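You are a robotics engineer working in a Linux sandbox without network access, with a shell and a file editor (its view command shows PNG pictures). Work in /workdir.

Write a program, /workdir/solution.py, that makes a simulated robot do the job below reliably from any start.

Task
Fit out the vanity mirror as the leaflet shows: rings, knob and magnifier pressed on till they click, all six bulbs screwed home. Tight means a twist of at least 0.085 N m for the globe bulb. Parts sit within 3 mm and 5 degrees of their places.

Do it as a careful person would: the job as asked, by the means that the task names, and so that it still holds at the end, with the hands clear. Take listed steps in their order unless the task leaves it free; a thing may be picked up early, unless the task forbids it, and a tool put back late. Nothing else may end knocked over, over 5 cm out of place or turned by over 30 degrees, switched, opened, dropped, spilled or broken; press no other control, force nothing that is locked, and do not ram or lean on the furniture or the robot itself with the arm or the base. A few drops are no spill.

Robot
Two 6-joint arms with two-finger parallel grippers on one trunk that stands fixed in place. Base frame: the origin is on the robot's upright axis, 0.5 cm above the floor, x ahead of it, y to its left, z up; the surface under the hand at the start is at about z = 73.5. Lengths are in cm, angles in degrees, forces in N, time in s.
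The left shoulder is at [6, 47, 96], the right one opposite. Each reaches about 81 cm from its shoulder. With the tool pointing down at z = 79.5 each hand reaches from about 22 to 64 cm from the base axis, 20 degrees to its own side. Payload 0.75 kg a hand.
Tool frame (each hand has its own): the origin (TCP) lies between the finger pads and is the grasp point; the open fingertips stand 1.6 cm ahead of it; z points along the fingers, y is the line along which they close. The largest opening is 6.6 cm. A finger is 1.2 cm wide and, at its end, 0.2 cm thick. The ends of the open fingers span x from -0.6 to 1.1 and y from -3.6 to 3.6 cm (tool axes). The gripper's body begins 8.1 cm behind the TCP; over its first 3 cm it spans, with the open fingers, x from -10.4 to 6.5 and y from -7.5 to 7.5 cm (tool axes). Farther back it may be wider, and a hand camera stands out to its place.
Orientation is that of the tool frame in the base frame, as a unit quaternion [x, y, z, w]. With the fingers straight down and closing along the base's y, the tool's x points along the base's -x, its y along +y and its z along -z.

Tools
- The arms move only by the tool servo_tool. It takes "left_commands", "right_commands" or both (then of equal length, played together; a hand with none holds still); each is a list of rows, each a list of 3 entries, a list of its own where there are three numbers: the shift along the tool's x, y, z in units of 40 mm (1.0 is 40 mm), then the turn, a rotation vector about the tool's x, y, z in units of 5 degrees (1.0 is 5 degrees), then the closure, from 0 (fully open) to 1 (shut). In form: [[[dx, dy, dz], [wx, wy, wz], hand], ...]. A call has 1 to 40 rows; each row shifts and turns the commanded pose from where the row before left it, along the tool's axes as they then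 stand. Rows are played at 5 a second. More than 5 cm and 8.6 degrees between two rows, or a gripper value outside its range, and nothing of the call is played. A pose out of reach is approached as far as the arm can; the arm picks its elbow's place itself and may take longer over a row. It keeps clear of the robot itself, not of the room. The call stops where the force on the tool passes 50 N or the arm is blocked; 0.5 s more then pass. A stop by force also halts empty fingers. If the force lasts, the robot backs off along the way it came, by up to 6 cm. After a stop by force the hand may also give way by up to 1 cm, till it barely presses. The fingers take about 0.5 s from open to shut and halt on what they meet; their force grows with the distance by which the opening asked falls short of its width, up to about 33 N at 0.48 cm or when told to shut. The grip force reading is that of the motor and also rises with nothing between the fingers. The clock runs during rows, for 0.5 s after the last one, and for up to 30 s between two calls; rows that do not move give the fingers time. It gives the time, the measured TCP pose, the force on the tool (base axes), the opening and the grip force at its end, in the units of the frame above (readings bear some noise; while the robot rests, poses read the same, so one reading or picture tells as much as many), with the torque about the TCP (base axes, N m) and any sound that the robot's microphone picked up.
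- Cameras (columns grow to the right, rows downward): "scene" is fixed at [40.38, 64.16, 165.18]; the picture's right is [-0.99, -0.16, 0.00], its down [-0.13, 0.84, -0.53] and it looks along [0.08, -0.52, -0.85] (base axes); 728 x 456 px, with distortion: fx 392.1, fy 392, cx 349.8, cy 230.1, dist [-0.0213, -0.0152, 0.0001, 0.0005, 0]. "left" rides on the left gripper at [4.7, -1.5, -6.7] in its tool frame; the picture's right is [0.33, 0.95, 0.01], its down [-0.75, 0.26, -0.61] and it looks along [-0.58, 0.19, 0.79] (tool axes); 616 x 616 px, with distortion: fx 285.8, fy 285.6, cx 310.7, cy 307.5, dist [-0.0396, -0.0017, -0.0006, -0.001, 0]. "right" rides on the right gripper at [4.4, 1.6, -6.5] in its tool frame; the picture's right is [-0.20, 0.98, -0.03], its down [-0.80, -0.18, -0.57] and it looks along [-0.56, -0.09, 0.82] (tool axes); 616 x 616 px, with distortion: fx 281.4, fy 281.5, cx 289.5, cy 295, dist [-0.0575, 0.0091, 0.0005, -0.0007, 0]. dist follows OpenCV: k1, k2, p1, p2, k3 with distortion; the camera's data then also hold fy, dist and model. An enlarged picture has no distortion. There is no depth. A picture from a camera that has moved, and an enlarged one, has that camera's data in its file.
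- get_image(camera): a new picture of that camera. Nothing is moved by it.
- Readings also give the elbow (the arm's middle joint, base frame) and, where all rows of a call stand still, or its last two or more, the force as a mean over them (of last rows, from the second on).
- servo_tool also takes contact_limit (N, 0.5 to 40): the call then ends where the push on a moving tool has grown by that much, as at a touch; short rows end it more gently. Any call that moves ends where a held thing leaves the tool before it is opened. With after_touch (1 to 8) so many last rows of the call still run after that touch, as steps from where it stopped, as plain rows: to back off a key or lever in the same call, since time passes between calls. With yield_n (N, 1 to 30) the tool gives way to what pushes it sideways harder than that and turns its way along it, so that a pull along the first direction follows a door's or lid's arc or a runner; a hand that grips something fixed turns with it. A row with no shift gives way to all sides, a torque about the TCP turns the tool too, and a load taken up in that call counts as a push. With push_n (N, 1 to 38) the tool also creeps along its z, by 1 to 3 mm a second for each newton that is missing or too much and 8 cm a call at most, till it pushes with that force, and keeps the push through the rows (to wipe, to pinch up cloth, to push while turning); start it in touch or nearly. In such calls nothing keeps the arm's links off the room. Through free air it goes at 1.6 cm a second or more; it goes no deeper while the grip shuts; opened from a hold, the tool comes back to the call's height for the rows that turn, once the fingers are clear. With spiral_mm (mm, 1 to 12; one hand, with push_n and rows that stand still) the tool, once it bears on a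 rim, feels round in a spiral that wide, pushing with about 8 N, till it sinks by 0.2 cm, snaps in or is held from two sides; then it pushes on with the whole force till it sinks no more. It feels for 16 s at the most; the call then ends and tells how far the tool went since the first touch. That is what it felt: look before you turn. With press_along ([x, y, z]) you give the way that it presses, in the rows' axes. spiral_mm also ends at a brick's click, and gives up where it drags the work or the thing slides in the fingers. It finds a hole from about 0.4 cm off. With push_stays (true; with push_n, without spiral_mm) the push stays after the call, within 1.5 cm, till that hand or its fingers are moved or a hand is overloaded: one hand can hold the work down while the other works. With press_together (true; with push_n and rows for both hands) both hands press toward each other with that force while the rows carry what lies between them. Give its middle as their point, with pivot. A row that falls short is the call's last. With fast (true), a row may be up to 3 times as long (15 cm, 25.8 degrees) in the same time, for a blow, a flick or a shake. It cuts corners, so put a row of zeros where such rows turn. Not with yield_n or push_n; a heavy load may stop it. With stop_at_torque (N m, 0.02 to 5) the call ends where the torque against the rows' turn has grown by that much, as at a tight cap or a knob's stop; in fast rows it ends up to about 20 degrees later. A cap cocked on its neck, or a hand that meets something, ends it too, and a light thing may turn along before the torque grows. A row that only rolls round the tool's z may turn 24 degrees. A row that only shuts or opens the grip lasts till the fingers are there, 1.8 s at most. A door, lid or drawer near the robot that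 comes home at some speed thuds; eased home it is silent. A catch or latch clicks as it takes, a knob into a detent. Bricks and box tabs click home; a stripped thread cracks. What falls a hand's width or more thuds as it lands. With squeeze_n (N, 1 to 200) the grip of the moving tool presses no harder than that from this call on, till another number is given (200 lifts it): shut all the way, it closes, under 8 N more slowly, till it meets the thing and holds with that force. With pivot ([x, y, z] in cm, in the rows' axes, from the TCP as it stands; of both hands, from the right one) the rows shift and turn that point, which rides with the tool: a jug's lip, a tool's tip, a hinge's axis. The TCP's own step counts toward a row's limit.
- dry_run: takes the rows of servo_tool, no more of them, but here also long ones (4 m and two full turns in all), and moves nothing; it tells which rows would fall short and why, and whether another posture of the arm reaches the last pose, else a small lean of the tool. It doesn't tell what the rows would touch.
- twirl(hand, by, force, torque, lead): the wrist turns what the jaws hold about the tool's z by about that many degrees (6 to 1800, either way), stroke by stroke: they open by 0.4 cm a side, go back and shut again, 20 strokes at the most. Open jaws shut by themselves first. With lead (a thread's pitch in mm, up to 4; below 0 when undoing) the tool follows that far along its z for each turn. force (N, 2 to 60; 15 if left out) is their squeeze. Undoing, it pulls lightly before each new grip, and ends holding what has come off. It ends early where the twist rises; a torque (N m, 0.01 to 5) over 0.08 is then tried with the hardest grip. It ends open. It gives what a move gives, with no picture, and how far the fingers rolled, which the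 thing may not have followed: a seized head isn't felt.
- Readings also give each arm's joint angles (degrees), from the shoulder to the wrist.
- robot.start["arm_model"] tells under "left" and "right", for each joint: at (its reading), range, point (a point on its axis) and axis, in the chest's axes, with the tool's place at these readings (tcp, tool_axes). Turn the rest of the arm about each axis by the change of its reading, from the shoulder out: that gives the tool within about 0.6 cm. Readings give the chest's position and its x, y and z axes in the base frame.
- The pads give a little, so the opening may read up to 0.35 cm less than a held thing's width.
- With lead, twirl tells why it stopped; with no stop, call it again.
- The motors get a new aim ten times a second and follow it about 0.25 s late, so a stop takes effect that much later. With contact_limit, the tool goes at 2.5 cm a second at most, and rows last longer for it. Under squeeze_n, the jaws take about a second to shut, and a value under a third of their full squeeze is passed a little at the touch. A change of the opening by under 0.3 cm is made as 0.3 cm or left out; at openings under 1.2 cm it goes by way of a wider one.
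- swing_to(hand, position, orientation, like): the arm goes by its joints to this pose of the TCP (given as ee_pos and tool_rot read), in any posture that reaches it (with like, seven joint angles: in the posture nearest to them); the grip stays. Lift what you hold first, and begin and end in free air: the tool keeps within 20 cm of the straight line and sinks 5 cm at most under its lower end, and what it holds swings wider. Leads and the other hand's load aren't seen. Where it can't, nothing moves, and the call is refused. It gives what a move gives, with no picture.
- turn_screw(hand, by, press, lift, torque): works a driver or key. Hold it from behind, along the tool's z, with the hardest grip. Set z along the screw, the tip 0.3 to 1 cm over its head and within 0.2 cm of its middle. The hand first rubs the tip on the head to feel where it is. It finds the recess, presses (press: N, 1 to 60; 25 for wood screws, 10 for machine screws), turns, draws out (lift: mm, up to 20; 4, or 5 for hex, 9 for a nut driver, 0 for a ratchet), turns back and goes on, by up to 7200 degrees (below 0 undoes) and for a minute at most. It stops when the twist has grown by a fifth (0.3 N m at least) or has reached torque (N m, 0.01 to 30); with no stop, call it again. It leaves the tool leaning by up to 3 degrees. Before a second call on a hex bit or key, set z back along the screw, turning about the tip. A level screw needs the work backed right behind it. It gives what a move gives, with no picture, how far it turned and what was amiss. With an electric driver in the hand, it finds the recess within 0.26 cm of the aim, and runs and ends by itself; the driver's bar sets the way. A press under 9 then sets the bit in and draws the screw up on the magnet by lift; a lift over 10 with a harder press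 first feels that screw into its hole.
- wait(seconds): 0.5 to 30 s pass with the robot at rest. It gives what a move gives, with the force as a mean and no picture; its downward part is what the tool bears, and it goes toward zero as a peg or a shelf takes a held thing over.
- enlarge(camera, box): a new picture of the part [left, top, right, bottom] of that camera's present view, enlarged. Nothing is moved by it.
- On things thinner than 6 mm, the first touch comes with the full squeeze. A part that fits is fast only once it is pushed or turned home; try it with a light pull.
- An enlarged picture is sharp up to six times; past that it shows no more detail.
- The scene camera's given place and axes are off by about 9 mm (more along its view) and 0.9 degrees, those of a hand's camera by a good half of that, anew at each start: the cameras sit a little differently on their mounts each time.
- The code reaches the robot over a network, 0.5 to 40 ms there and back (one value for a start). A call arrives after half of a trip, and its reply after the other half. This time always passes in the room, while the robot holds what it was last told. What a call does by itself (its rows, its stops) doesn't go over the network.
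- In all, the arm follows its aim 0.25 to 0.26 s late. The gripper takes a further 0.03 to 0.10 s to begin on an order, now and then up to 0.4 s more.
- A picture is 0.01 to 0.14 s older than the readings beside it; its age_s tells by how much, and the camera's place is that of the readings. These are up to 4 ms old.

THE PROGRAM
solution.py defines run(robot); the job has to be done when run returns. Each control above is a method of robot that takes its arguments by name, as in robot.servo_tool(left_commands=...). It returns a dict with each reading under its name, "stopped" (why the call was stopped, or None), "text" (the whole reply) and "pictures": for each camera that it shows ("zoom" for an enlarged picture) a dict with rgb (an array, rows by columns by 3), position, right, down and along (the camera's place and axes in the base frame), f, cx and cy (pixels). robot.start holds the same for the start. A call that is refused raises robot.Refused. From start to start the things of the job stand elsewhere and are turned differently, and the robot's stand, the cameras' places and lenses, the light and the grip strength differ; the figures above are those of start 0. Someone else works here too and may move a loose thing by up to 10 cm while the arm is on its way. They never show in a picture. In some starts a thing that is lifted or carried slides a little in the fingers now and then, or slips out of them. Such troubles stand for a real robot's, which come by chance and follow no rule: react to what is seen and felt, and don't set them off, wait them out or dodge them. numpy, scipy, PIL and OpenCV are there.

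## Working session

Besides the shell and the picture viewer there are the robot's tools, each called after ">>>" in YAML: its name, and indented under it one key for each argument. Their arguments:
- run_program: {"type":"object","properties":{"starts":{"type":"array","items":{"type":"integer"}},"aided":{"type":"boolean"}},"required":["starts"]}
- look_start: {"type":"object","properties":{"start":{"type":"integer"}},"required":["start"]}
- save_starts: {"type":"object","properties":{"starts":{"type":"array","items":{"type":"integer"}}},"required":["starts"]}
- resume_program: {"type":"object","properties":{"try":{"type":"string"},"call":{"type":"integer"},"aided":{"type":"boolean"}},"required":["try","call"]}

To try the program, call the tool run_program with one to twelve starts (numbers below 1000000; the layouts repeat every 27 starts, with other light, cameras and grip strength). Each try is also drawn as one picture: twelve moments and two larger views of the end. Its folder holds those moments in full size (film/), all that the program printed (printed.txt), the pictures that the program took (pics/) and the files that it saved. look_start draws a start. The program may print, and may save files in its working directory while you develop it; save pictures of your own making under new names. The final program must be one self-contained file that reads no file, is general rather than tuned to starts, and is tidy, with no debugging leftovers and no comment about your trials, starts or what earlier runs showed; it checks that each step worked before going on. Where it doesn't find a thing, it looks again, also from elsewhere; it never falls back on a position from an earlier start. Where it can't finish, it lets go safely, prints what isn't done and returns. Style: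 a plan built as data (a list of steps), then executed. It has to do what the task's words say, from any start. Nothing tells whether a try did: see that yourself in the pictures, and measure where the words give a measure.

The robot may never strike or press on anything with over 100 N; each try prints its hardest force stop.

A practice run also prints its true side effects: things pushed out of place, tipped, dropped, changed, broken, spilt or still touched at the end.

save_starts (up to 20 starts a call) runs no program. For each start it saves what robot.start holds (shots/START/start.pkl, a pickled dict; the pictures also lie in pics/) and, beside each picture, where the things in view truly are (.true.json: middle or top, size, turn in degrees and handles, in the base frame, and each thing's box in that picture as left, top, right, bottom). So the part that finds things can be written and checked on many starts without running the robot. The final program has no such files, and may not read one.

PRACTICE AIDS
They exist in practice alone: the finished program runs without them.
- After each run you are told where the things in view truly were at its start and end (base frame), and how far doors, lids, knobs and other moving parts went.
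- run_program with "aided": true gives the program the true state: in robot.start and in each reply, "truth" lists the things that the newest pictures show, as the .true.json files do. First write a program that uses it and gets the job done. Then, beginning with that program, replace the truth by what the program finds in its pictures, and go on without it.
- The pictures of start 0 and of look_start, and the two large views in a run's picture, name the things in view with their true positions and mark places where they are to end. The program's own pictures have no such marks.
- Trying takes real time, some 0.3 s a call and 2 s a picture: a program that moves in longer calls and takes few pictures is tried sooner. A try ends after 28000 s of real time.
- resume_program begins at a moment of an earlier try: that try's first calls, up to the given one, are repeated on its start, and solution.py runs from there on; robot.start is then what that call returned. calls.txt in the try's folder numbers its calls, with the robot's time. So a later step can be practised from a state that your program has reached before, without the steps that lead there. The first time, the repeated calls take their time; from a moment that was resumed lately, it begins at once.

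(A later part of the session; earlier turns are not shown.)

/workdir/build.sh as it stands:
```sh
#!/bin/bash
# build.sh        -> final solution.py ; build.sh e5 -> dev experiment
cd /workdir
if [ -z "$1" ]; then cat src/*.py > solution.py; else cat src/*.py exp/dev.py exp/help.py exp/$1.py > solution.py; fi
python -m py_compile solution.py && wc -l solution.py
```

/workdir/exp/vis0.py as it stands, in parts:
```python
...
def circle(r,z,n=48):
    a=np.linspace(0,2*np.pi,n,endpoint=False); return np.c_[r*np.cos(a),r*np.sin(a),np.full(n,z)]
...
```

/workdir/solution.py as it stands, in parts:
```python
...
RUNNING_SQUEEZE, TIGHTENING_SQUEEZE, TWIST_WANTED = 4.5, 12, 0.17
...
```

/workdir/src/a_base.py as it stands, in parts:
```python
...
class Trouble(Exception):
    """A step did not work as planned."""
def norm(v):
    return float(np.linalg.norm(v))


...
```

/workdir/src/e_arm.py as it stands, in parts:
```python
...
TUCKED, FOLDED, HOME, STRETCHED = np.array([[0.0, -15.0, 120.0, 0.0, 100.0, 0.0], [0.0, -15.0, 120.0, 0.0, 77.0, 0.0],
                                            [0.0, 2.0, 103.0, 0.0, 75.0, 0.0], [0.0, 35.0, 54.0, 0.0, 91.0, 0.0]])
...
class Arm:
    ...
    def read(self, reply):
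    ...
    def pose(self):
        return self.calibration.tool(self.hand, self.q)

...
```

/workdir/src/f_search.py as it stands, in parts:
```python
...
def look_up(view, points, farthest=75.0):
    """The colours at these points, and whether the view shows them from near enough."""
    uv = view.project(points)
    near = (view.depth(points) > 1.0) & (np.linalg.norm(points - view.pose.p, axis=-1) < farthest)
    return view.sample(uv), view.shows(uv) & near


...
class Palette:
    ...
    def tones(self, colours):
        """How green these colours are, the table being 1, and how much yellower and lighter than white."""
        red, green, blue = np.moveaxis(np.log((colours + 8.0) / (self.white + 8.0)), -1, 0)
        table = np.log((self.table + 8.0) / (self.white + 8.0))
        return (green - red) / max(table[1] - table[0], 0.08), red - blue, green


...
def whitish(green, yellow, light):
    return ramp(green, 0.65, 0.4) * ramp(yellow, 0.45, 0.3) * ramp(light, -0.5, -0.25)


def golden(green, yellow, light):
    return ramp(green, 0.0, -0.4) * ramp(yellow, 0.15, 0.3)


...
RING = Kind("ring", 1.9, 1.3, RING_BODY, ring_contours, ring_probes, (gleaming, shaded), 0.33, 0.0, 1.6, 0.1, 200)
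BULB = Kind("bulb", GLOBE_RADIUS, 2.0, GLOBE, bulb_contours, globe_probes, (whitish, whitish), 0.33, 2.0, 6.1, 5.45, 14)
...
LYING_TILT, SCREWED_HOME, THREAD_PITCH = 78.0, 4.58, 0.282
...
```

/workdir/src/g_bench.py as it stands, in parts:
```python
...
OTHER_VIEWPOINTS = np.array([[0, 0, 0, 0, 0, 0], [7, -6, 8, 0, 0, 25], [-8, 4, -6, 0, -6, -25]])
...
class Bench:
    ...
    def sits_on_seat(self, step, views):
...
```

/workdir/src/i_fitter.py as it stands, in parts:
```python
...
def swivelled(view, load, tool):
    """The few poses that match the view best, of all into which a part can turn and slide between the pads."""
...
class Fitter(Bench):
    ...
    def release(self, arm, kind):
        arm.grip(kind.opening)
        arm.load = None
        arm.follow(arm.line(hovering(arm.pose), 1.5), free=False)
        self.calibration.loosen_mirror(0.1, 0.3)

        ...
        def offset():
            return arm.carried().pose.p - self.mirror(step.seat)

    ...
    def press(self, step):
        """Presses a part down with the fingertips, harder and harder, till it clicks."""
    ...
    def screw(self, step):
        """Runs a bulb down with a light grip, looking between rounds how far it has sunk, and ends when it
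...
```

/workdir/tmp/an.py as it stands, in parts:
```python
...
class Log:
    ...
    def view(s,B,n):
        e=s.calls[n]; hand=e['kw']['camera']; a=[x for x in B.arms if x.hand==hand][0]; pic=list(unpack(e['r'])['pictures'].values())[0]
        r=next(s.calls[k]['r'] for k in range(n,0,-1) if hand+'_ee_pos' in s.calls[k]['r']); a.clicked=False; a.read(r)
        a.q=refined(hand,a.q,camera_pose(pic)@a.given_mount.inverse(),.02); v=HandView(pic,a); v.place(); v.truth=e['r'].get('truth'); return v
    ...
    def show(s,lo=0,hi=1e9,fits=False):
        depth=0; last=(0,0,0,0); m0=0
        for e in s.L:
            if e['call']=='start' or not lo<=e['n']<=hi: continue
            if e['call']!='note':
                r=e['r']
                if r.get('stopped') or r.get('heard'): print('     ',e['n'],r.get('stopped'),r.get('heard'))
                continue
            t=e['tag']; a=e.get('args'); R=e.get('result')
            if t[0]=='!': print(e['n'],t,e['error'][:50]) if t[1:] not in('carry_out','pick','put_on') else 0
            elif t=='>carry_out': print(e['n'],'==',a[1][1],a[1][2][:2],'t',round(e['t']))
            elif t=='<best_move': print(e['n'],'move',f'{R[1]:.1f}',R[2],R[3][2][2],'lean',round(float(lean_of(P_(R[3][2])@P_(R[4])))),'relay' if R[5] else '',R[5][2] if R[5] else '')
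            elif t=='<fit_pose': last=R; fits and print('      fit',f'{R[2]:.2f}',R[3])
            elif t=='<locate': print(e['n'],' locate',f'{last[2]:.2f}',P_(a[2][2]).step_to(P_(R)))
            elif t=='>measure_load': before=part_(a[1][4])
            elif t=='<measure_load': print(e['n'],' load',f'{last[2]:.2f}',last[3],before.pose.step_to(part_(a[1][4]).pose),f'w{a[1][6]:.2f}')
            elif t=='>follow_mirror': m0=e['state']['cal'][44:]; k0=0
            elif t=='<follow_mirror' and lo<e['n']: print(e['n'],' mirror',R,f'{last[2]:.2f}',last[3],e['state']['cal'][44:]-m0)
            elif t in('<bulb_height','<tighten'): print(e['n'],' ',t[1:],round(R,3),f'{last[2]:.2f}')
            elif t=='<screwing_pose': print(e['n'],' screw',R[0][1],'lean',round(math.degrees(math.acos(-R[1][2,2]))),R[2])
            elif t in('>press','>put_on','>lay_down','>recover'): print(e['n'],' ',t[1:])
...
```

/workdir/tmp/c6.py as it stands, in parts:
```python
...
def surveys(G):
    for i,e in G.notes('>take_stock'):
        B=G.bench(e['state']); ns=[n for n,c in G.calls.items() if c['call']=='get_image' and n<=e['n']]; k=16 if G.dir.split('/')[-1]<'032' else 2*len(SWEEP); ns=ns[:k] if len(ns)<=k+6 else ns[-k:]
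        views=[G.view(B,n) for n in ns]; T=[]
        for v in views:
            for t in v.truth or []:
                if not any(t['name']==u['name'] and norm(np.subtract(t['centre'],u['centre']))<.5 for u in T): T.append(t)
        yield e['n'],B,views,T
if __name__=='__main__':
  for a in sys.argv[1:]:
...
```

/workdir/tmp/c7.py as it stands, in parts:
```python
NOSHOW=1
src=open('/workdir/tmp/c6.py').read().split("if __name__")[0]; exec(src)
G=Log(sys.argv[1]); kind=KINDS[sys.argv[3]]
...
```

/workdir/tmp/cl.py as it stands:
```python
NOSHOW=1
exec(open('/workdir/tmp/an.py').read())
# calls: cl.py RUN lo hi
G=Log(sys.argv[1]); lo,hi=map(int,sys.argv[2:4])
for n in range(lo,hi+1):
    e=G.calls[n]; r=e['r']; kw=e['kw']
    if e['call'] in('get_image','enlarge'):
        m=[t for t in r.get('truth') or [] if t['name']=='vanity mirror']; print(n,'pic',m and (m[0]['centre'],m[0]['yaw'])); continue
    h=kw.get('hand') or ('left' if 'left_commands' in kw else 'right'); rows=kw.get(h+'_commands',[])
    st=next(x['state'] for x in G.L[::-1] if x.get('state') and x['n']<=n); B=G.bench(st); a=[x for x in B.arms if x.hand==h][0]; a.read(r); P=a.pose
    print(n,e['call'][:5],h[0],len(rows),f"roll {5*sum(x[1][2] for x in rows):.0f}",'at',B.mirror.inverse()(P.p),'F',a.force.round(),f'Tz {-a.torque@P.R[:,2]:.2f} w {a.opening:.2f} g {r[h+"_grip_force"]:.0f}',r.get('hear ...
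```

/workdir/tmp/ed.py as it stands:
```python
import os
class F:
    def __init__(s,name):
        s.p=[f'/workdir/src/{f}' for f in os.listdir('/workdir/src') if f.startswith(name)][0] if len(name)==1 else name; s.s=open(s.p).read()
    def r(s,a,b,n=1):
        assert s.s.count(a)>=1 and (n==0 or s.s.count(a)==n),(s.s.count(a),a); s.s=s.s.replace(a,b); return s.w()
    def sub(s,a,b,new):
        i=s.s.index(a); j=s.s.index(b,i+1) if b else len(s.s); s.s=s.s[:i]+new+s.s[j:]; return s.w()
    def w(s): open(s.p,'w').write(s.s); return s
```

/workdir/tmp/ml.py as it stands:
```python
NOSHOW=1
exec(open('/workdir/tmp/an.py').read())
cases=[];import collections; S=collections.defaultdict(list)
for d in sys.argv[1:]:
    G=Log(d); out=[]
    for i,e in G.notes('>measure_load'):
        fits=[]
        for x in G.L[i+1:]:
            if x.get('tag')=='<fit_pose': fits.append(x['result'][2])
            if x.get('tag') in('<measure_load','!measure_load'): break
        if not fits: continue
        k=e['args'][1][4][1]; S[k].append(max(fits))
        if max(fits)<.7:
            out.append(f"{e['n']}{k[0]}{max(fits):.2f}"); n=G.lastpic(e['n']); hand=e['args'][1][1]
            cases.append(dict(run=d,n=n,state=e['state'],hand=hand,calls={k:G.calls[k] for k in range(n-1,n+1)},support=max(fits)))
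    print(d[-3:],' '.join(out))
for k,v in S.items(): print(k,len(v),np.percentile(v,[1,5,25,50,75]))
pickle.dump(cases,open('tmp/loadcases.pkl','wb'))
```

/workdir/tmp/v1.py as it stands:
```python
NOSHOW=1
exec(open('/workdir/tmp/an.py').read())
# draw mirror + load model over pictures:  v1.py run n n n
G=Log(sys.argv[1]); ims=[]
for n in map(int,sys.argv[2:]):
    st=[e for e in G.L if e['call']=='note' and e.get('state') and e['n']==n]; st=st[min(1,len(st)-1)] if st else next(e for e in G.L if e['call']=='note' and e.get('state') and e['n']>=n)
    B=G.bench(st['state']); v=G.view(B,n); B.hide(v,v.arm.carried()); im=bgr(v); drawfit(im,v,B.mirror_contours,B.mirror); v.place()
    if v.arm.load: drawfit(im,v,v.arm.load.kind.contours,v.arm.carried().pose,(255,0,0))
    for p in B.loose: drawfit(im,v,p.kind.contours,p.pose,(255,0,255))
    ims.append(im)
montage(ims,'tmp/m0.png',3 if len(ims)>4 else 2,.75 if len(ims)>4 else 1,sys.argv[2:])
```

```bash
cd /workdir && python - <<'E'
exec(open('tmp/ed.py').read())
g=F('g')
g.r('''                marks.append(2.0 * golden(*view.arm.palette.tones(look_up(view, pose(circle(1.75, 1.1)))[0])).mean())
''','''                tones = view.arm.palette.tones(look_up(view, pose(circle(1.75, 1.1)))[0])
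                marks.append(0.8 * np.mean(golden(*tones) + 1.0 - whitish(*tones)))
''').r("return np.mean(marks) > 0.58 if marks else step.placed","return np.mean(marks) > (0.5 if step.placed else 0.62) if marks else step.placed")
i=F('i')
i.r('''            arm.shunned = []
''','''            arm.shunned, arm.clicked = [], False
''').r('''        for listener in self.arms:
            listener.clicked = False
''','').r('''            if offset()[2] < kind.resting + 0.35 and norm(offset()[:2]) < 0.4:
                step.placed = True
                self.release(arm, kind)
                step.done = kind is not BULB and self.clicked
                return
''','''            step.done = kind is not BULB and self.clicked
            step.placed = step.done or offset()[2] < kind.resting + 0.35 and norm(offset()[:2]) < 0.4
            if step.placed:
                return self.release(arm, kind)
''').r('''        if not step.done:
            (self.screw if step.kind is BULB else self.press)(step)
''','''        if step.kind is BULB:
            self.screw(step)
        elif not self.clicked:
            self.press(step)
        step.done = True
''').r('''            step.done = kind is not BULB and self.clicked
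            step.placed = step.done or''','''            step.placed = self.clicked or''').r('''        step.done = self.clicked
''','').r('''        if not step.done:
            raise Trouble(f"the {step.kind.name} did not click")''','''        if not self.clicked:
            raise Trouble(f"the {step.kind.name} did not click")''').r('''            step.done = held_back > 0.045 and height < SCREWED_HOME + 0.15 and twist >= 0.75 * TWIST_WANTED
            if step.done:
''','''            if held_back > 0.045 and height < SCREWED_HOME + 0.15 and twist >= 0.75 * TWIST_WANTED:
''')
E
cat > tmp/c8.py <<'E'
NOSHOW=1
src=open('/workdir/tmp/c6.py').read().split("if __name__")[0]; exec(src)
import collections; H=collections.Counter(); N=0
for d in sys.argv[1:]:
  G=Log(d); kind=None
  for e in G.L:
    if e.get('tag')=='>carry_out': kind=e['args'][1][1]
    if e['call']!='note' and e['r'].get('heard'): H[kind,str(e['r']['heard'])]+=1
  for n,B,views,T in surveys(G):
    for s in B.plan:
        if s.kind is RING and any(o.placed and o.seat is s.seat and o.kind is BULB for o in B.plan): continue
        N+=1
        if B.sits_on_seat(replace(s,placed=not s.placed),views)!=s.placed: print(d[-3:],n,s.kind.name,s.seat[:2],s.placed,s.done,B.sits_on_seat(s,views))
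print(N,H)
E
python tmp/c8.py runs/027* runs/028*
```

```text
227 826 bulb [-11.6   0.5] True False False
227 874 bulb [-11.6   0.5] True False False
227 922 bulb [-11.6   0.5] True False False
227 970 bulb [-11.6   0.5] True False False
227 1019 bulb [-11.6   0.5] True False False
227 1068 bulb [-11.6   0.5] True False False
244 300 ring [-11.6  -8. ] False False True
244 420 ring [-11.6  -8. ] False False True
244 530 ring [-11.6  -8. ] False False True
244 817 ring [-11.6  -8. ] False False True
575 Counter({('ring', 'snap'): 107, ('magnifier', 'snap'): 17, ('knob', 'snap'): 17})
```

```bash
cd /workdir
./build.sh empty; rm -rf runs/02[0-7]*/pics runs/028*/pics; df -h . | tail -1
```

```text
2075 solution.py
/dev/vda        252G  3.0G   79G   4% /
```

>>> run_program:
  starts: [232,227,244,233,234,235,236,240,241,242,243,246]
  aided: true

```text
start 232: the program ran to its end; ended at 1631 s after 903 calls; force stops 0; side effects: none; picture: runs/032_start232/film.png
truly, at the start (base frame, cm): 
truly, at the end (base frame, cm): 
Setback: the right arm was stopped: stopped in row 3 (right hand): the arm was blocked; the commanded pose is now the measured one
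The mirror is fitted out.
calls 903 pics 174 t 1631 cpu 63

start 227: the program ran to its end; ended at 1635 s after 875 calls; force stops 0; side effects: none; picture: runs/032_start227/film.png
truly, at the start (base frame, cm): 
truly, at the end (base frame, cm): 
Setback: no ring lies where it can be taken
Setback: the bulb sits badly in the fingers
The mirror is fitted out.
calls 875 pics 183 t 1635 cpu 68

start 244: the program ran to its end; ended at 1910 s after 1022 calls; force stops 0; side effects: none; picture: runs/032_start244/film.png
truly, at the start (base frame, cm): 
truly, at the end (base frame, cm): vanity mirror middle [51.7, 2.1, 76.7], turned 86.0 degrees; trim ring middle [51.9, 13.8, 77.9], turned -77.0 degrees; trim ring middle [43.4, 14.3, 77.9], turned -129.0 degrees; trim ring middle [50.4, -9.4, 77.9], turned 17.0 degrees; trim ring middle [60.4, 13.2, 77.9], turned 156.0 degrees; trim ring middle [58.9, -9.9, 77.9], turned -148.0 degrees; trim ring middle [42.0, -8.9, 77.9], turned -46.0 degrees; globe bulb middle [50.4, -9.4, 80.5], turned -151.0 degrees; globe bulb middle [43.4, 14.3, 80.5], turned -16.0 degrees; globe bulb middle [51.9, 13.8, 80.5], turned -30.0 degrees; globe bulb middle [42.0, -8.9, 80.5], turned 91.0 degrees; globe bulb middle [60.4, 13.2, 80.5], turned 9.0 degrees; globe bulb middle [58.9, -9.9, 80.5], turned 164.0 degrees; dimmer knob middle [61.9, 5.5, 78.1], turned -25.0 degrees; magnifying mirror middle [61.4, -2.0, 78.0], turned 20.0 degrees; bulb rack middle [46.6, 31.2, 75.7], turned 89.0 degrees
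Setback: the ring is no longer where it was
Setback: the bulb sits badly in the fingers
The mirror is fitted out.
calls 1022 pics 198 t 1910 cpu 69

start 233: the program ran to its end; ended at 1589 s after 849 calls; force stops 0; side effects: none; picture: runs/032_start233/film.png
truly, at the start (base frame, cm): 
truly, at the end (base frame, cm): 
The mirror is fitted out.
calls 849 pics 145 t 1589 cpu 49

start 234: the program ran to its end; ended at 1737 s after 971 calls; force stops 0; side effects: none; picture: runs/032_start234/film.png
truly, at the start (base frame, cm): vanity mirror middle [41.8, 4.3, 75.7], turned -84.0 degrees; trim ring middle [66.3, -28.7, 74.3], turned -66.0 degrees; trim ring middle [39.4, -24.2, 74.3], turned -4.0 degrees; trim ring middle [50.3, -21.2, 74.3], turned 139.0 degrees; trim ring middle [50.7, -30.3, 74.3], turned -146.0 degrees; trim ring middle [46.4, -35.0, 74.3], turned -82.0 degrees; trim ring middle [60.3, -10.0, 74.3], turned -2.0 degrees; globe bulb middle [62.4, 35.6, 75.2], turned 86.0 degrees; globe bulb middle [25.7, 22.8, 75.2], turned 81.0 degrees; globe bulb middle [60.1, 18.6, 75.2], turned -104.0 degrees; globe bulb middle [28.2, 31.7, 75.2], turned -84.0 degrees; globe bulb middle [37.4, 48.6, 75.2], turned -56.0 degrees; globe bulb middle [54.8, 27.7, 75.2], turned -138.0 degrees; dimmer knob middle [64.8, -18.4, 74.5], turned -14.0 degrees; magnifying mirror middle [35.5, -31.8, 74.4], turned 164.0 degrees; bulb rack middle [41.9, 30.6, 74.7], turned -85.0 degrees
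truly, at the end (base frame, cm): vanity mirror middle [41.0, 3.2, 75.7], turned -82.0 degrees; trim ring middle [39.9, 14.8, 76.9], turned -54.0 degrees; trim ring middle [43.1, -8.2, 76.9], turned 162.0 degrees; trim ring middle [34.7, -9.4, 76.9], turned -113.0 degrees; trim ring middle [48.3, 15.9, 76.9], turned 76.0 degrees; trim ring middle [51.5, -7.0, 76.9], turned 92.0 degrees; trim ring middle [31.5, 13.6, 76.9], turned 89.0 degrees; globe bulb middle [48.3, 15.9, 79.5], turned -44.0 degrees; globe bulb middle [43.1, -8.2, 79.5], turned 75.0 degrees; globe bulb middle [34.7, -9.4, 79.5], turned 75.0 degrees; globe bulb middle [39.9, 14.8, 79.5], turned -13.0 degrees; globe bulb middle [51.5, -7.0, 79.5], turned 74.0 degrees; globe bulb middle [31.5, 13.6, 79.5], turned -15.0 degrees; dimmer knob middle [31.6, -2.1, 77.1], turned -136.0 degrees; magnifying mirror middle [30.6, 5.3, 77.0], turned -13.0 degrees; bulb rack middle [41.9, 30.6, 74.7], turned -85.0 degrees
Setback: the ring does not go on
The mirror is fitted out.
calls 971 pics 194 t 1737 cpu 66

start 235: the program ran to its end; ended at 1602 s after 856 calls; force stops 0; side effects: none; picture: runs/032_start235/film.png
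truly, at the start (base frame, cm): vanity mirror middle [47.6, 1.3, 76.6], turned -95.0 degrees; trim ring middle [40.3, -26.7, 75.2], turned 39.0 degrees; trim ring middle [50.6, -34.1, 75.2], turned -4.0 degrees; trim ring middle [53.1, -18.4, 75.2], turned -68.0 degrees; trim ring middle [35.1, -20.4, 75.2], turned 36.0 degrees; trim ring middle [41.3, -16.9, 75.2], turned -161.0 degrees; trim ring middle [57.6, -36.5, 75.2], turned 97.0 degrees; globe bulb middle [35.4, 23.4, 76.1], turned -158.0 degrees; globe bulb middle [35.9, 45.4, 76.1], turned -150.0 degrees; globe bulb middle [66.4, 12.5, 76.1], turned 175.0 degrees; globe bulb middle [62.6, 33.0, 76.1], turned 48.0 degrees; globe bulb middle [55.9, 42.0, 76.1], turned -91.0 degrees; globe bulb middle [65.8, 22.2, 76.0], turned -112.0 degrees; dimmer knob middle [70.7, -28.5, 75.4], turned -82.0 degrees; magnifying mirror middle [38.7, -39.2, 75.3], turned -58.0 degrees; bulb rack middle [49.0, 30.8, 75.6], turned -93.0 degrees
truly, at the end (base frame, cm): vanity mirror middle [46.4, 1.5, 76.6], turned -96.0 degrees; trim ring middle [48.1, 13.0, 77.8], turned -68.0 degrees; trim ring middle [54.3, -10.9, 77.8], turned 161.0 degrees; trim ring middle [37.4, -9.3, 77.8], turned 138.0 degrees; trim ring middle [56.5, 12.1, 77.8], turned -29.0 degrees; trim ring middle [39.6, 13.8, 77.8], turned 139.0 degrees; trim ring middle [45.8, -10.1, 77.8], turned 62.0 degrees; globe bulb middle [39.6, 13.8, 80.4], turned -30.0 degrees; globe bulb middle [45.8, -10.1, 80.4], turned 60.0 degrees; globe bulb middle [54.3, -10.9, 80.4], turned -152.0 degrees; globe bulb middle [48.1, 13.0, 80.4], turned -45.0 degrees; globe bulb middle [56.5, 12.1, 80.4], turned 2.0 degrees; globe bulb middle [37.4, -9.3, 80.4], turned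 91.0 degrees; dimmer knob middle [36.1, -1.5, 78.0], turned 17.0 degrees; magnifying mirror middle [36.8, 5.9, 77.9], turned -163.0 degrees; bulb rack middle [49.0, 30.8, 75.6], turned -93.0 degrees
The mirror is fitted out.
calls 856 pics 147 t 1602 cpu 52

start 236: the program ran to its end; ended at 1508 s after 832 calls; force stops 0; side effects: none; picture: runs/032_start236/film.png
truly, at the start (base frame, cm): 
truly, at the end (base frame, cm): 
The mirror is fitted out.
calls 832 pics 145 t 1508 cpu 51

start 240: the program ran to its end; ended at 1819 s after 979 calls; force stops 0; side effects: none; picture: runs/032_start240/film.png
truly, at the start (base frame, cm): vanity mirror middle [45.7, -4.5, 76.8], turned -96.0 degrees; trim ring middle [62.1, -15.8, 75.3], turned -175.0 degrees; trim ring middle [50.8, -32.0, 75.3], turned -121.0 degrees; trim ring middle [43.2, -34.9, 75.3], turned 148.0 degrees; trim ring middle [36.5, -23.8, 75.3], turned -150.0 degrees; trim ring middle [55.0, -41.1, 75.3], turned 70.0 degrees; trim ring middle [35.4, -41.8, 75.3], turned -162.0 degrees; globe bulb middle [33.5, 22.3, 76.3], turned -53.0 degrees; globe bulb middle [62.5, 17.8, 76.3], turned 129.0 degrees; globe bulb middle [44.4, 36.8, 76.2], turned 103.0 degrees; globe bulb middle [37.3, 35.5, 76.3], turned -45.0 degrees; globe bulb middle [40.0, 13.8, 76.2], turned 93.0 degrees; globe bulb middle [59.7, 34.8, 76.2], turned 116.0 degrees; dimmer knob middle [41.6, -25.5, 75.5], turned -128.0 degrees; magnifying mirror middle [60.9, -24.4, 75.4], turned 109.0 degrees; bulb rack middle [48.0, 22.1, 75.7], turned -96.0 degrees
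truly, at the end (base frame, cm): vanity mirror middle [45.4, -4.8, 76.8], turned -107.0 degrees; trim ring middle [50.5, -18.6, 77.9], turned 173.0 degrees; trim ring middle [49.3, 6.1, 77.9], turned 150.0 degrees; trim ring middle [42.4, -16.1, 77.9], turned 31.0 degrees; trim ring middle [34.3, -13.5, 77.9], turned 49.0 degrees; trim ring middle [41.1, 8.6, 77.9], turned -30.0 degrees; trim ring middle [57.4, 3.6, 77.9], turned 96.0 degrees; globe bulb middle [57.4, 3.6, 80.5], turned 12.0 degrees; globe bulb middle [41.1, 8.6, 80.5], turned -33.0 degrees; globe bulb middle [42.4, -16.1, 80.5], turned 19.0 degrees; globe bulb middle [34.3, -13.5, 80.5], turned 69.0 degrees; globe bulb middle [50.5, -18.6, 80.5], turned -162.0 degrees; globe bulb middle [49.3, 6.1, 80.5], turned -8.0 degrees; dimmer knob middle [34.6, -5.7, 78.1], turned -65.0 degrees; magnifying mirror middle [36.8, 1.5, 78.0], turned -127.0 degrees; bulb rack middle [48.0, 22.1, 75.7], turned -96.0 degrees
Setback: the ring did not click
The mirror is fitted out.
calls 979 pics 174 t 1819 cpu 61

start 241: the program ran to its end; ended at 1469 s after 814 calls; force stops 0; side effects: none; picture: runs/032_start241/film.png
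truly, at the start (base frame, cm): vanity mirror middle [40.4, -5.3, 75.5], turned -96.0 degrees; trim ring middle [28.5, -30.4, 74.1], turned -8.0 degrees; trim ring middle [44.3, -31.1, 74.1], turned -152.0 degrees; trim ring middle [67.8, -24.5, 74.1], turned 77.0 degrees; trim ring middle [52.9, -34.0, 74.1], turned 2.0 degrees; trim ring middle [48.5, -38.6, 74.1], turned 32.0 degrees; trim ring middle [56.1, -25.2, 74.1], turned -147.0 degrees; globe bulb middle [30.3, 22.1, 75.1], turned -148.0 degrees; globe bulb middle [46.2, 28.3, 77.2], turned -1.0 degrees; globe bulb middle [72.7, 31.0, 75.1], turned -53.0 degrees; globe bulb middle [62.3, 13.3, 75.1], turned -45.0 degrees; globe bulb middle [43.1, 39.6, 75.1], turned 76.0 degrees; globe bulb middle [50.6, 14.8, 75.1], turned -117.0 degrees; dimmer knob middle [34.2, -48.3, 74.3], turned -93.0 degrees; magnifying mirror middle [55.7, -41.7, 74.2], turned 21.0 degrees; bulb rack middle [46.6, 24.8, 74.5], turned -83.0 degrees
truly, at the end (base frame, cm): vanity mirror middle [39.4, -5.7, 75.5], turned -96.0 degrees; trim ring middle [41.1, 5.8, 76.7], turned -143.0 degrees; trim ring middle [49.6, 4.9, 76.7], turned 88.0 degrees; trim ring middle [32.7, 6.7, 76.7], turned 46.0 degrees; trim ring middle [38.6, -17.3, 76.7], turned 31.0 degrees; trim ring middle [47.1, -18.2, 76.7], turned 78.0 degrees; trim ring middle [30.2, -16.4, 76.7], turned -136.0 degrees; globe bulb middle [47.1, -18.2, 79.3], turned -169.0 degrees; globe bulb middle [38.6, -17.3, 79.3], turned 106.0 degrees; globe bulb middle [41.1, 5.8, 79.3], turned -57.0 degrees; globe bulb middle [32.7, 6.7, 79.3], turned -30.0 degrees; globe bulb middle [30.2, -16.4, 79.3], turned 16.0 degrees; globe bulb middle [49.6, 4.9, 79.3], turned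 -29.0 degrees; dimmer knob middle [29.0, -8.6, 76.9], turned -169.0 degrees; magnifying mirror middle [29.8, -1.1, 76.8], turned -116.0 degrees; bulb rack middle [46.5, 24.9, 74.5], turned -82.0 degrees
The mirror is fitted out.
calls 814 pics 141 t 1469 cpu 50

start 242: the program ran to its end; ended at 1447 s after 794 calls; force stops 0; side effects: none; picture: runs/032_start242/film.png
truly, at the start (base frame, cm): vanity mirror middle [40.9, -5.1, 75.7], turned -100.0 degrees; trim ring middle [47.6, -48.1, 74.2], turned -49.0 degrees; trim ring middle [42.1, -40.9, 74.2], turned -41.0 degrees; trim ring middle [48.1, -34.4, 74.2], turned 124.0 degrees; trim ring middle [39.0, -30.5, 74.2], turned -153.0 degrees; trim ring middle [60.3, -41.4, 74.2], turned -171.0 degrees; trim ring middle [57.8, -16.3, 74.2], turned 44.0 degrees; globe bulb middle [58.2, 13.0, 75.2], turned -166.0 degrees; globe bulb middle [65.5, 20.5, 75.2], turned 150.0 degrees; globe bulb middle [60.6, -3.8, 75.1], turned -33.0 degrees; globe bulb middle [28.4, 22.5, 75.1], turned -6.0 degrees; globe bulb middle [57.6, 22.5, 75.2], turned -179.0 degrees; globe bulb middle [30.3, 30.2, 75.1], turned -131.0 degrees; dimmer knob middle [34.4, -39.9, 74.4], turned -167.0 degrees; magnifying mirror middle [39.1, -54.8, 74.3], turned 60.0 degrees; bulb rack middle [42.6, 19.5, 74.6], turned -92.0 degrees
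truly, at the end (base frame, cm): vanity mirror middle [40.5, -5.4, 75.7], turned -100.0 degrees; trim ring middle [51.4, 4.4, 76.8], turned -140.0 degrees; trim ring middle [39.0, -17.0, 76.8], turned -41.0 degrees; trim ring middle [47.4, -18.4, 76.8], turned -76.0 degrees; trim ring middle [43.0, 5.9, 76.8], turned 114.0 degrees; trim ring middle [34.7, 7.4, 76.8], turned 129.0 degrees; globe bulb middle [30.7, -15.5, 79.5], turned -13.0 degrees; globe bulb middle [34.7, 7.4, 79.5], turned -30.0 degrees; globe bulb middle [47.4, -18.4, 79.5], turned -135.0 degrees; globe bulb middle [51.4, 4.4, 79.5], turned 2.0 degrees; globe bulb middle [39.0, -17.0, 79.5], turned 46.0 degrees; globe bulb middle [43.0, 5.9, 79.5], turned -31.0 degrees; magnifying mirror middle [31.3, -0.3, 76.9], turned -14.0 degrees; bulb rack middle [42.6, 19.5, 74.6], turned -92.0 degrees
The mirror is fitted out.
calls 794 pics 142 t 1447 cpu 51

start 243: the program ran to its end; ended at 2499 s after 1551 calls; force stops 1, the hardest at 52 N; side effects: none; picture: runs/032_start243/film.png
truly, at the start (base frame, cm): 
truly, at the end (base frame, cm): 
Setback: the ring did not click
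Setback: the ring did not click
Setback: the ring did not click
Setback: the ring did not click
Setback: the ring did not click
Setback: the ring did not click
Setback: the ring did not click
Setback: the ring sits badly in the fingers
Setback: the fingers missed the ring
Setback: the ring is no longer where it was
Not done: ring, bulb.
calls 1551 pics 366 t 2498 cpu 140

start 246: the program ran to its end; ended at 1763 s after 960 calls; force stops 0; side effects: none; picture: runs/032_start246/film.png
truly, at the start (base frame, cm): vanity mirror middle [48.3, -8.1, 76.1], turned -97.0 degrees; trim ring middle [40.7, -26.0, 74.6], turned 63.0 degrees; trim ring middle [32.6, -28.9, 74.6], turned -176.0 degrees; trim ring middle [56.5, -27.7, 74.6], turned -94.0 degrees; trim ring middle [39.5, -46.1, 74.6], turned -30.0 degrees; trim ring middle [66.0, -24.1, 74.6], turned -138.0 degrees; trim ring middle [63.3, -34.0, 74.6], turned -143.0 degrees; globe bulb middle [68.7, 9.5, 75.6], turned 170.0 degrees; globe bulb middle [75.6, 21.7, 75.6], turned -152.0 degrees; globe bulb middle [45.7, 36.4, 75.6], turned -74.0 degrees; globe bulb middle [34.6, 23.0, 75.6], turned 66.0 degrees; globe bulb middle [40.3, 11.9, 75.6], turned -101.0 degrees; globe bulb middle [63.2, 14.9, 75.6], turned 166.0 degrees; dimmer knob middle [58.9, -36.0, 74.8], turned -62.0 degrees; magnifying mirror middle [56.3, -43.2, 74.7], turned -129.0 degrees; bulb rack middle [52.1, 20.9, 75.0], turned -94.0 degrees
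truly, at the end (base frame, cm): vanity mirror middle [46.4, -8.9, 76.1], turned -97.0 degrees; trim ring middle [54.0, -21.5, 77.2], turned -10.0 degrees; trim ring middle [39.9, 3.5, 77.2], turned 141.0 degrees; trim ring middle [45.5, -20.5, 77.2], turned 146.0 degrees; trim ring middle [56.7, 1.5, 77.2], turned 167.0 degrees; trim ring middle [48.3, 2.5, 77.2], turned -128.0 degrees; trim ring middle [37.1, -19.5, 77.2], turned -22.0 degrees; globe bulb middle [54.0, -21.5, 79.8], turned -129.0 degrees; globe bulb middle [39.9, 3.5, 79.8], turned -30.0 degrees; globe bulb middle [56.7, 1.5, 79.8], turned 1.0 degrees; globe bulb middle [45.5, -20.5, 79.8], turned -150.0 degrees; globe bulb middle [48.3, 2.5, 79.8], turned -13.0 degrees; dimmer knob middle [36.0, -11.7, 77.4], turned 142.0 degrees; magnifying mirror middle [36.9, -4.3, 77.3], turned -69.0 degrees; bulb rack middle [52.0, 20.9, 75.0], turned -94.0 degrees
Setback: the ring sits badly in the fingers
The mirror is fitted out.
calls 960 pics 180 t 1763 cpu 68
```

```bash
cd /workdir; for r in 243 240 232; do echo == $r; python tmp/an.py 032_start$r 0 2000 | grep -E '!|stopped' | cut -c1-110 | head -20; done
```

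```text
== 243
      117 stopped in row 3 (right hand): it sank and bears again, or is held from two sides; the commanded pos
      156 stopped in row 3 (right hand): it sank and bears again, or is held from two sides; the commanded pos
189 !press the ring did not click
      255 stopped in row 3 (right hand): the force on the tool passed its limit at 52 N (the readings are from
257 !press the ring did not click
324 !press the ring did not click
392 !press the ring did not click
460 !press the ring did not click
528 !press the ring did not click
596 !press the ring did not click
      665 stopped in row 3 (right hand): it sank and bears again, or is held from two sides; the commanded pos
      743 stopped in row 3 (right hand): it sank and bears again, or is held from two sides; the commanded pos
885 !locate the ring is no longer where it was
      1194 stopped in row 16 (left hand): the held thing left the tool; the commanded pose is now the measured
      1205 stopped in row 17 (left hand): the held thing left the tool; the commanded pose is now the measured
      1215 stopped in row 18 (left hand): the held thing left the tool; the commanded pose is now the measured
      1224 stopped in row 13 (left hand): the held thing left the tool; the commanded pose is now the measured
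      1310 stopped in row 20 (left hand): the held thing left the tool; the commanded pose is now the measured
      1319 stopped in row 20 (left hand): the held thing left the tool; the commanded pose is now the measured
      1330 stopped in row 27 (left hand): the held thing left the tool; the commanded pose is now the measured
== 240
      151 stopped in row 3 (right hand): it sank and bears again, or is held from two sides; the commanded pos
      300 stopped in row 3 (right hand): it sank and bears again, or is held from two sides; the commanded pos
364 !press the ring did not click
      666 stopped in row 13 (right hand): the held thing left the tool; the commanded pose is now the measured
      728 stopped in row 13 (left hand): the held thing left the tool; the commanded pose is now the measured 
      740 stopped in row 17 (left hand): the held thing left the tool; the commanded pose is now the measured 
      754 stopped in row 17 (left hand): the held thing left the tool; the commanded pose is now the measured 
      768 stopped in row 17 (left hand): the held thing left the tool; the commanded pose is now the measured 
      790 stopped in row 15 (left hand): the held thing left the tool; the commanded pose is now the measured 
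      953 stopped in row 15 (left hand): the held thing left the tool; the commanded pose is now the measured 
== 232
      110 stopped in row 3 (right hand): it sank and bears again, or is held from two sides; the commanded pos
      202 stopped in row 3 (right hand): it sank and bears again, or is held from two sides; the commanded pos
      304 stopped in row 3 (right hand): it sank and bears again, or is held from two sides; the commanded pos
      305 stopped in row 7 (right hand): the arm was blocked; the commanded pose is now the measured one None
      308 stopped in row 3 (right hand): the arm was blocked; the commanded pose is now the measured one None
308 !travel the right arm was stopped: stopped in row 3 (right
      386 stopped in row 3 (right hand): it sank and bears again, or is held from two sides; the commanded pos
      683 stopped in row 22 (left hand): the held thing left the tool; the commanded pose is now the measured 
      714 stopped in row 15 (left hand): the held thing left the tool; the commanded pose is now the measured 
      775 stopped in row 31 (left hand): the held thing left the tool; the commanded pose is now the measured 
      887 stopped in row 15 (left hand): the held thing left the tool; the commanded pose is now the measured 
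```

```bash
cd /workdir && python tmp/an.py 032_start243 150 190 | cut -c1-120; python tmp/cl.py 032_start243 154 189 | cut -c1-110;  python tmp/cl.py 032_start243 242 257 | cut -c1-110
```

```text
151  mirror True 0.93 308 [ 0.01 -0.02 -0.    0.04]
151  load 0.97 108 [ 0.    0.   -0.   -0.14 -0.04  0.09] w3.66
154  mirror True 0.98 193 [-0.01 -0.    0.01 -0.  ]
154  load 0.99 111 [-0.01 -0.    0.01  0.06 -0.05 -0.02] w3.66
      156 stopped in row 3 (right hand): it sank and bears again, or is held from two sides; the commanded pose is now t
158  mirror True 0.89 216 [ 0.03  0.01  0.   -0.02]
158  load 0.63 70 [0. 0. 0. 0. 0. 0.] w3.55
162  mirror True 0.93 300 [-0.   -0.    0.    0.01]
162  load 0.51 57 [ 1.01 -0.    0.7   0.26 32.61 -0.27] w3.55
165  mirror True 0.92 263 [-0.    0.   -0.03 -0.01]
165  load 0.75 91 [ 0.01 -0.02 -0.03 -0.06 -0.04  0.12] w3.55
168  mirror True 0.75 77 [-0.02  0.01 -0.    0.  ]
168  load 0.76 92 [ 0.02  0.01 -0.02  0.03  0.02 -0.06] w3.55
170   press
175  mirror True 0.87 366 [ 0.02 -0.01  0.    0.01]
189 !press the ring did not click
189   recover
154 pic ([52.8, 6.6, 75.6], -102.0)
155 servo r 6 roll 0 at [11.54  8.86  3.62] F [ 2. -0.  6.] Tz 0.03 w 3.66 g 33  
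156 servo r 3 roll 0 at [11.09  9.16  2.86] F [2. 0. 9.] Tz -0.05 w 3.55 g 33  stopped in row 3 (right hand): 
157 servo r 8 roll -1 at [10.92  9.33  9.21] F [-2.  0. -4.] Tz -0.05 w 3.55 g 34  
158 pic ([52.8, 6.6, 75.6], -102.0)
159 servo r 4 roll 0 at [13.67  7.79 11.78] F [11.  7. -1.] Tz 0.01 w 3.55 g 33  
160 swing r 0 roll 0 at [13.8   7.77 11.72] F [-1. -0.  0.] Tz -0.01 w 3.55 g 33  
161 servo r 4 roll 1 at [14.29  8.01 10.55] F [-9. -5. -0.] Tz -0.02 w 3.55 g 33  
162 pic ([52.8, 6.6, 75.6], -102.0)
163 servo r 5 roll -0 at [11.95  9.    9.54] F [-11.  -7.   0.] Tz 0.02 w 3.55 g 33  
164 servo r 10 roll 0 at [12.73  8.52  6.57] F [1. 1. 2.] Tz 0.03 w 3.55 g 33  
165 pic ([52.8, 6.6, 75.6], -102.0)
166 servo r 6 roll -1 at [12.83  8.64  4.06] F [-6. -3.  3.] Tz -0.02 w 3.55 g 32  
167 servo r 6 roll -0 at [12.76  8.66  3.08] F [-6. -2.  5.] Tz 0.04 w 3.55 g 33  
168 pic ([52.8, 6.6, 75.6], -102.0)
169 servo r 3 roll 0 at [12.81  8.66  2.85] F [-6. -3.  4.] Tz 0.01 w 5.03 g 0  
170 servo r 6 roll -0 at [15.83  7.59  4.89] F [ 7.  4. -5.] Tz -0.01 w 5.03 g 0  
171 servo r 4 roll 1 at [15.91  7.38  4.68] F [ 4.  2. -4.] Tz -0.03 w 5.03 g 0  
172 servo r 17 roll 6 at [14.06  8.2  10.29] F [-10.  -6.  -0.] Tz -0.04 w 5.03 g 0  
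173 swing r 0 roll 0 at [14.06  8.2  10.29] F [-9. -6. -1.] Tz 0.03 w 5.03 g 0  
174 servo r 4 roll 0 at [14.22  8.   10.14] F [ 0.  0. -1.] Tz 0.01 w 5.03 g 0  
175 pic ([52.8, 6.6, 75.6], -102.0)
176 servo r 5 roll 0 at [11.46  9.03  9.24] F [-12.  -8.  -0.] Tz 0.00 w 5.03 g 0  
177 servo r 3 roll 0 at [11.44  8.99  9.22] F [-10.  -6.   0.] Tz -0.03 w 2.63 g 0  
178 servo r 12 roll 1 at [11.73  9.07  3.09] F [1. 1. 2.] Tz -0.02 w 2.63 g 0  
179 servo r 4 roll 0 at [12.06  8.81  2.12] F [-3. -1.  5.] Tz 0.05 w 2.63 g 0  
180 servo r 4 roll 0 at [12.12  8.74  2.1 ] F [ 6.  3. 15.] Tz 0.16 w 2.66 g 0  
181 servo r 4 roll 0 at [12.12  8.73  2.1 ] F [ 4.  2. 12.] Tz 0.13 w 2.66 g 0  
182 servo r 4 roll 0 at [12.12  8.77  2.08] F [ 1. -0. 20.] Tz 0.12 w 2.59 g 0  
183 servo r 4 roll 0 at [12.13  8.76  2.08] F [ 3.  2. 25.] Tz 0.22 w 2.63 g 0  
184 servo r 4 roll 0 at [12.13  8.73  2.1 ] F [-6. -2. 21.] Tz 0.26 w 2.66 g 0  
185 servo r 4 roll 0 at [12.14  8.7   2.1 ] F [ 2.  1. 30.] Tz 0.36 w 2.66 g 1  
186 servo r 4 roll 0 at [12.17  8.69  2.08] F [ 5.  3. 37.] Tz 0.47 w 2.66 g 1  
187 servo r 4 roll 0 at [12.17  8.69  2.08] F [-2. -1. 37.] Tz 0.45 w 2.66 g 1  
188 servo r 4 roll -1 at [12.    8.8   2.21] F [-11.  -6.   2.] Tz 0.05 w 2.63 g 0  
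189 servo r 6 roll -0 at [12.19  8.53  3.57] F [-1.  0. -4.] Tz -0.00 w 2.63 g 0  
242 servo r 4 roll 0 at [12.6   6.63 10.46] F [-2. -2.  2.] Tz -0.00 w 6.59 g 0  
243 pic ([52.8, 6.6, 75.6], -102.0)
244 servo r 5 roll -0 at [11.56  8.89  9.22] F [-10.  -8.  -1.] Tz 0.05 w 6.59 g 0  
245 servo r 3 roll 0 at [11.55  8.9   9.2 ] F [-9. -7.  0.] Tz -0.03 w 2.59 g 0  
246 servo r 12 roll -0 at [11.23  9.22  4.71] F [-1.  1. 11.] Tz 0.07 w 2.59 g 0  
247 servo r 4 roll -0 at [11.21  9.23  4.69] F [-2.  1. 21.] Tz 0.06 w 2.63 g 0  
248 servo r 4 roll -0 at [11.21  9.22  4.69] F [-4. -2. 21.] Tz 0.15 w 2.63 g 1  
249 servo r 4 roll -0 at [11.35  9.26  4.68] F [-5. -4. 22.] Tz 0.10 w 2.63 g 1  
250 servo r 4 roll -1 at [12.19  9.13  3.46] F [ 1. -0. 29.] Tz -0.09 w 2.59 g 0  
251 servo r 4 roll -0 at [12.23  9.13  3.47] F [-5. -3. 27.] Tz -0.18 w 2.63 g 0  
252 servo r 4 roll -1 at [12.27  9.15  3.5 ] F [10. 10. 33.] Tz -0.32 w 2.66 g 2  
253 servo r 4 roll -0 at [12.25  9.15  3.5 ] F [ 3.  3. 36.] Tz -0.29 w 2.63 g 1  
254 servo r 4 roll -0 at [12.23  9.16  3.48] F [-1.  0. 46.] Tz -0.26 w 2.59 g 0  
255 servo r 4 roll -0 at [12.17  9.11  3.43] F [ 2.  3. 49.] Tz -0.04 w 2.59 g 0  stopped in row 3 (right hand
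256 servo r 2 roll 1 at [11.73  9.34  4.01] F [-8. -6.  1.] Tz 0.08 w 2.59 g 0  
257 servo r 6 roll 0 at [11.56  9.58  7.38] F [ 3.  3. -4.] Tz 0.03 w 2.59 g 0  
```

```bash
cd /workdir && rm -f tmp/m0.png; python tmp/v1.py 032_start243 158 162 165 168 175 243
```

```text
(no output)
```

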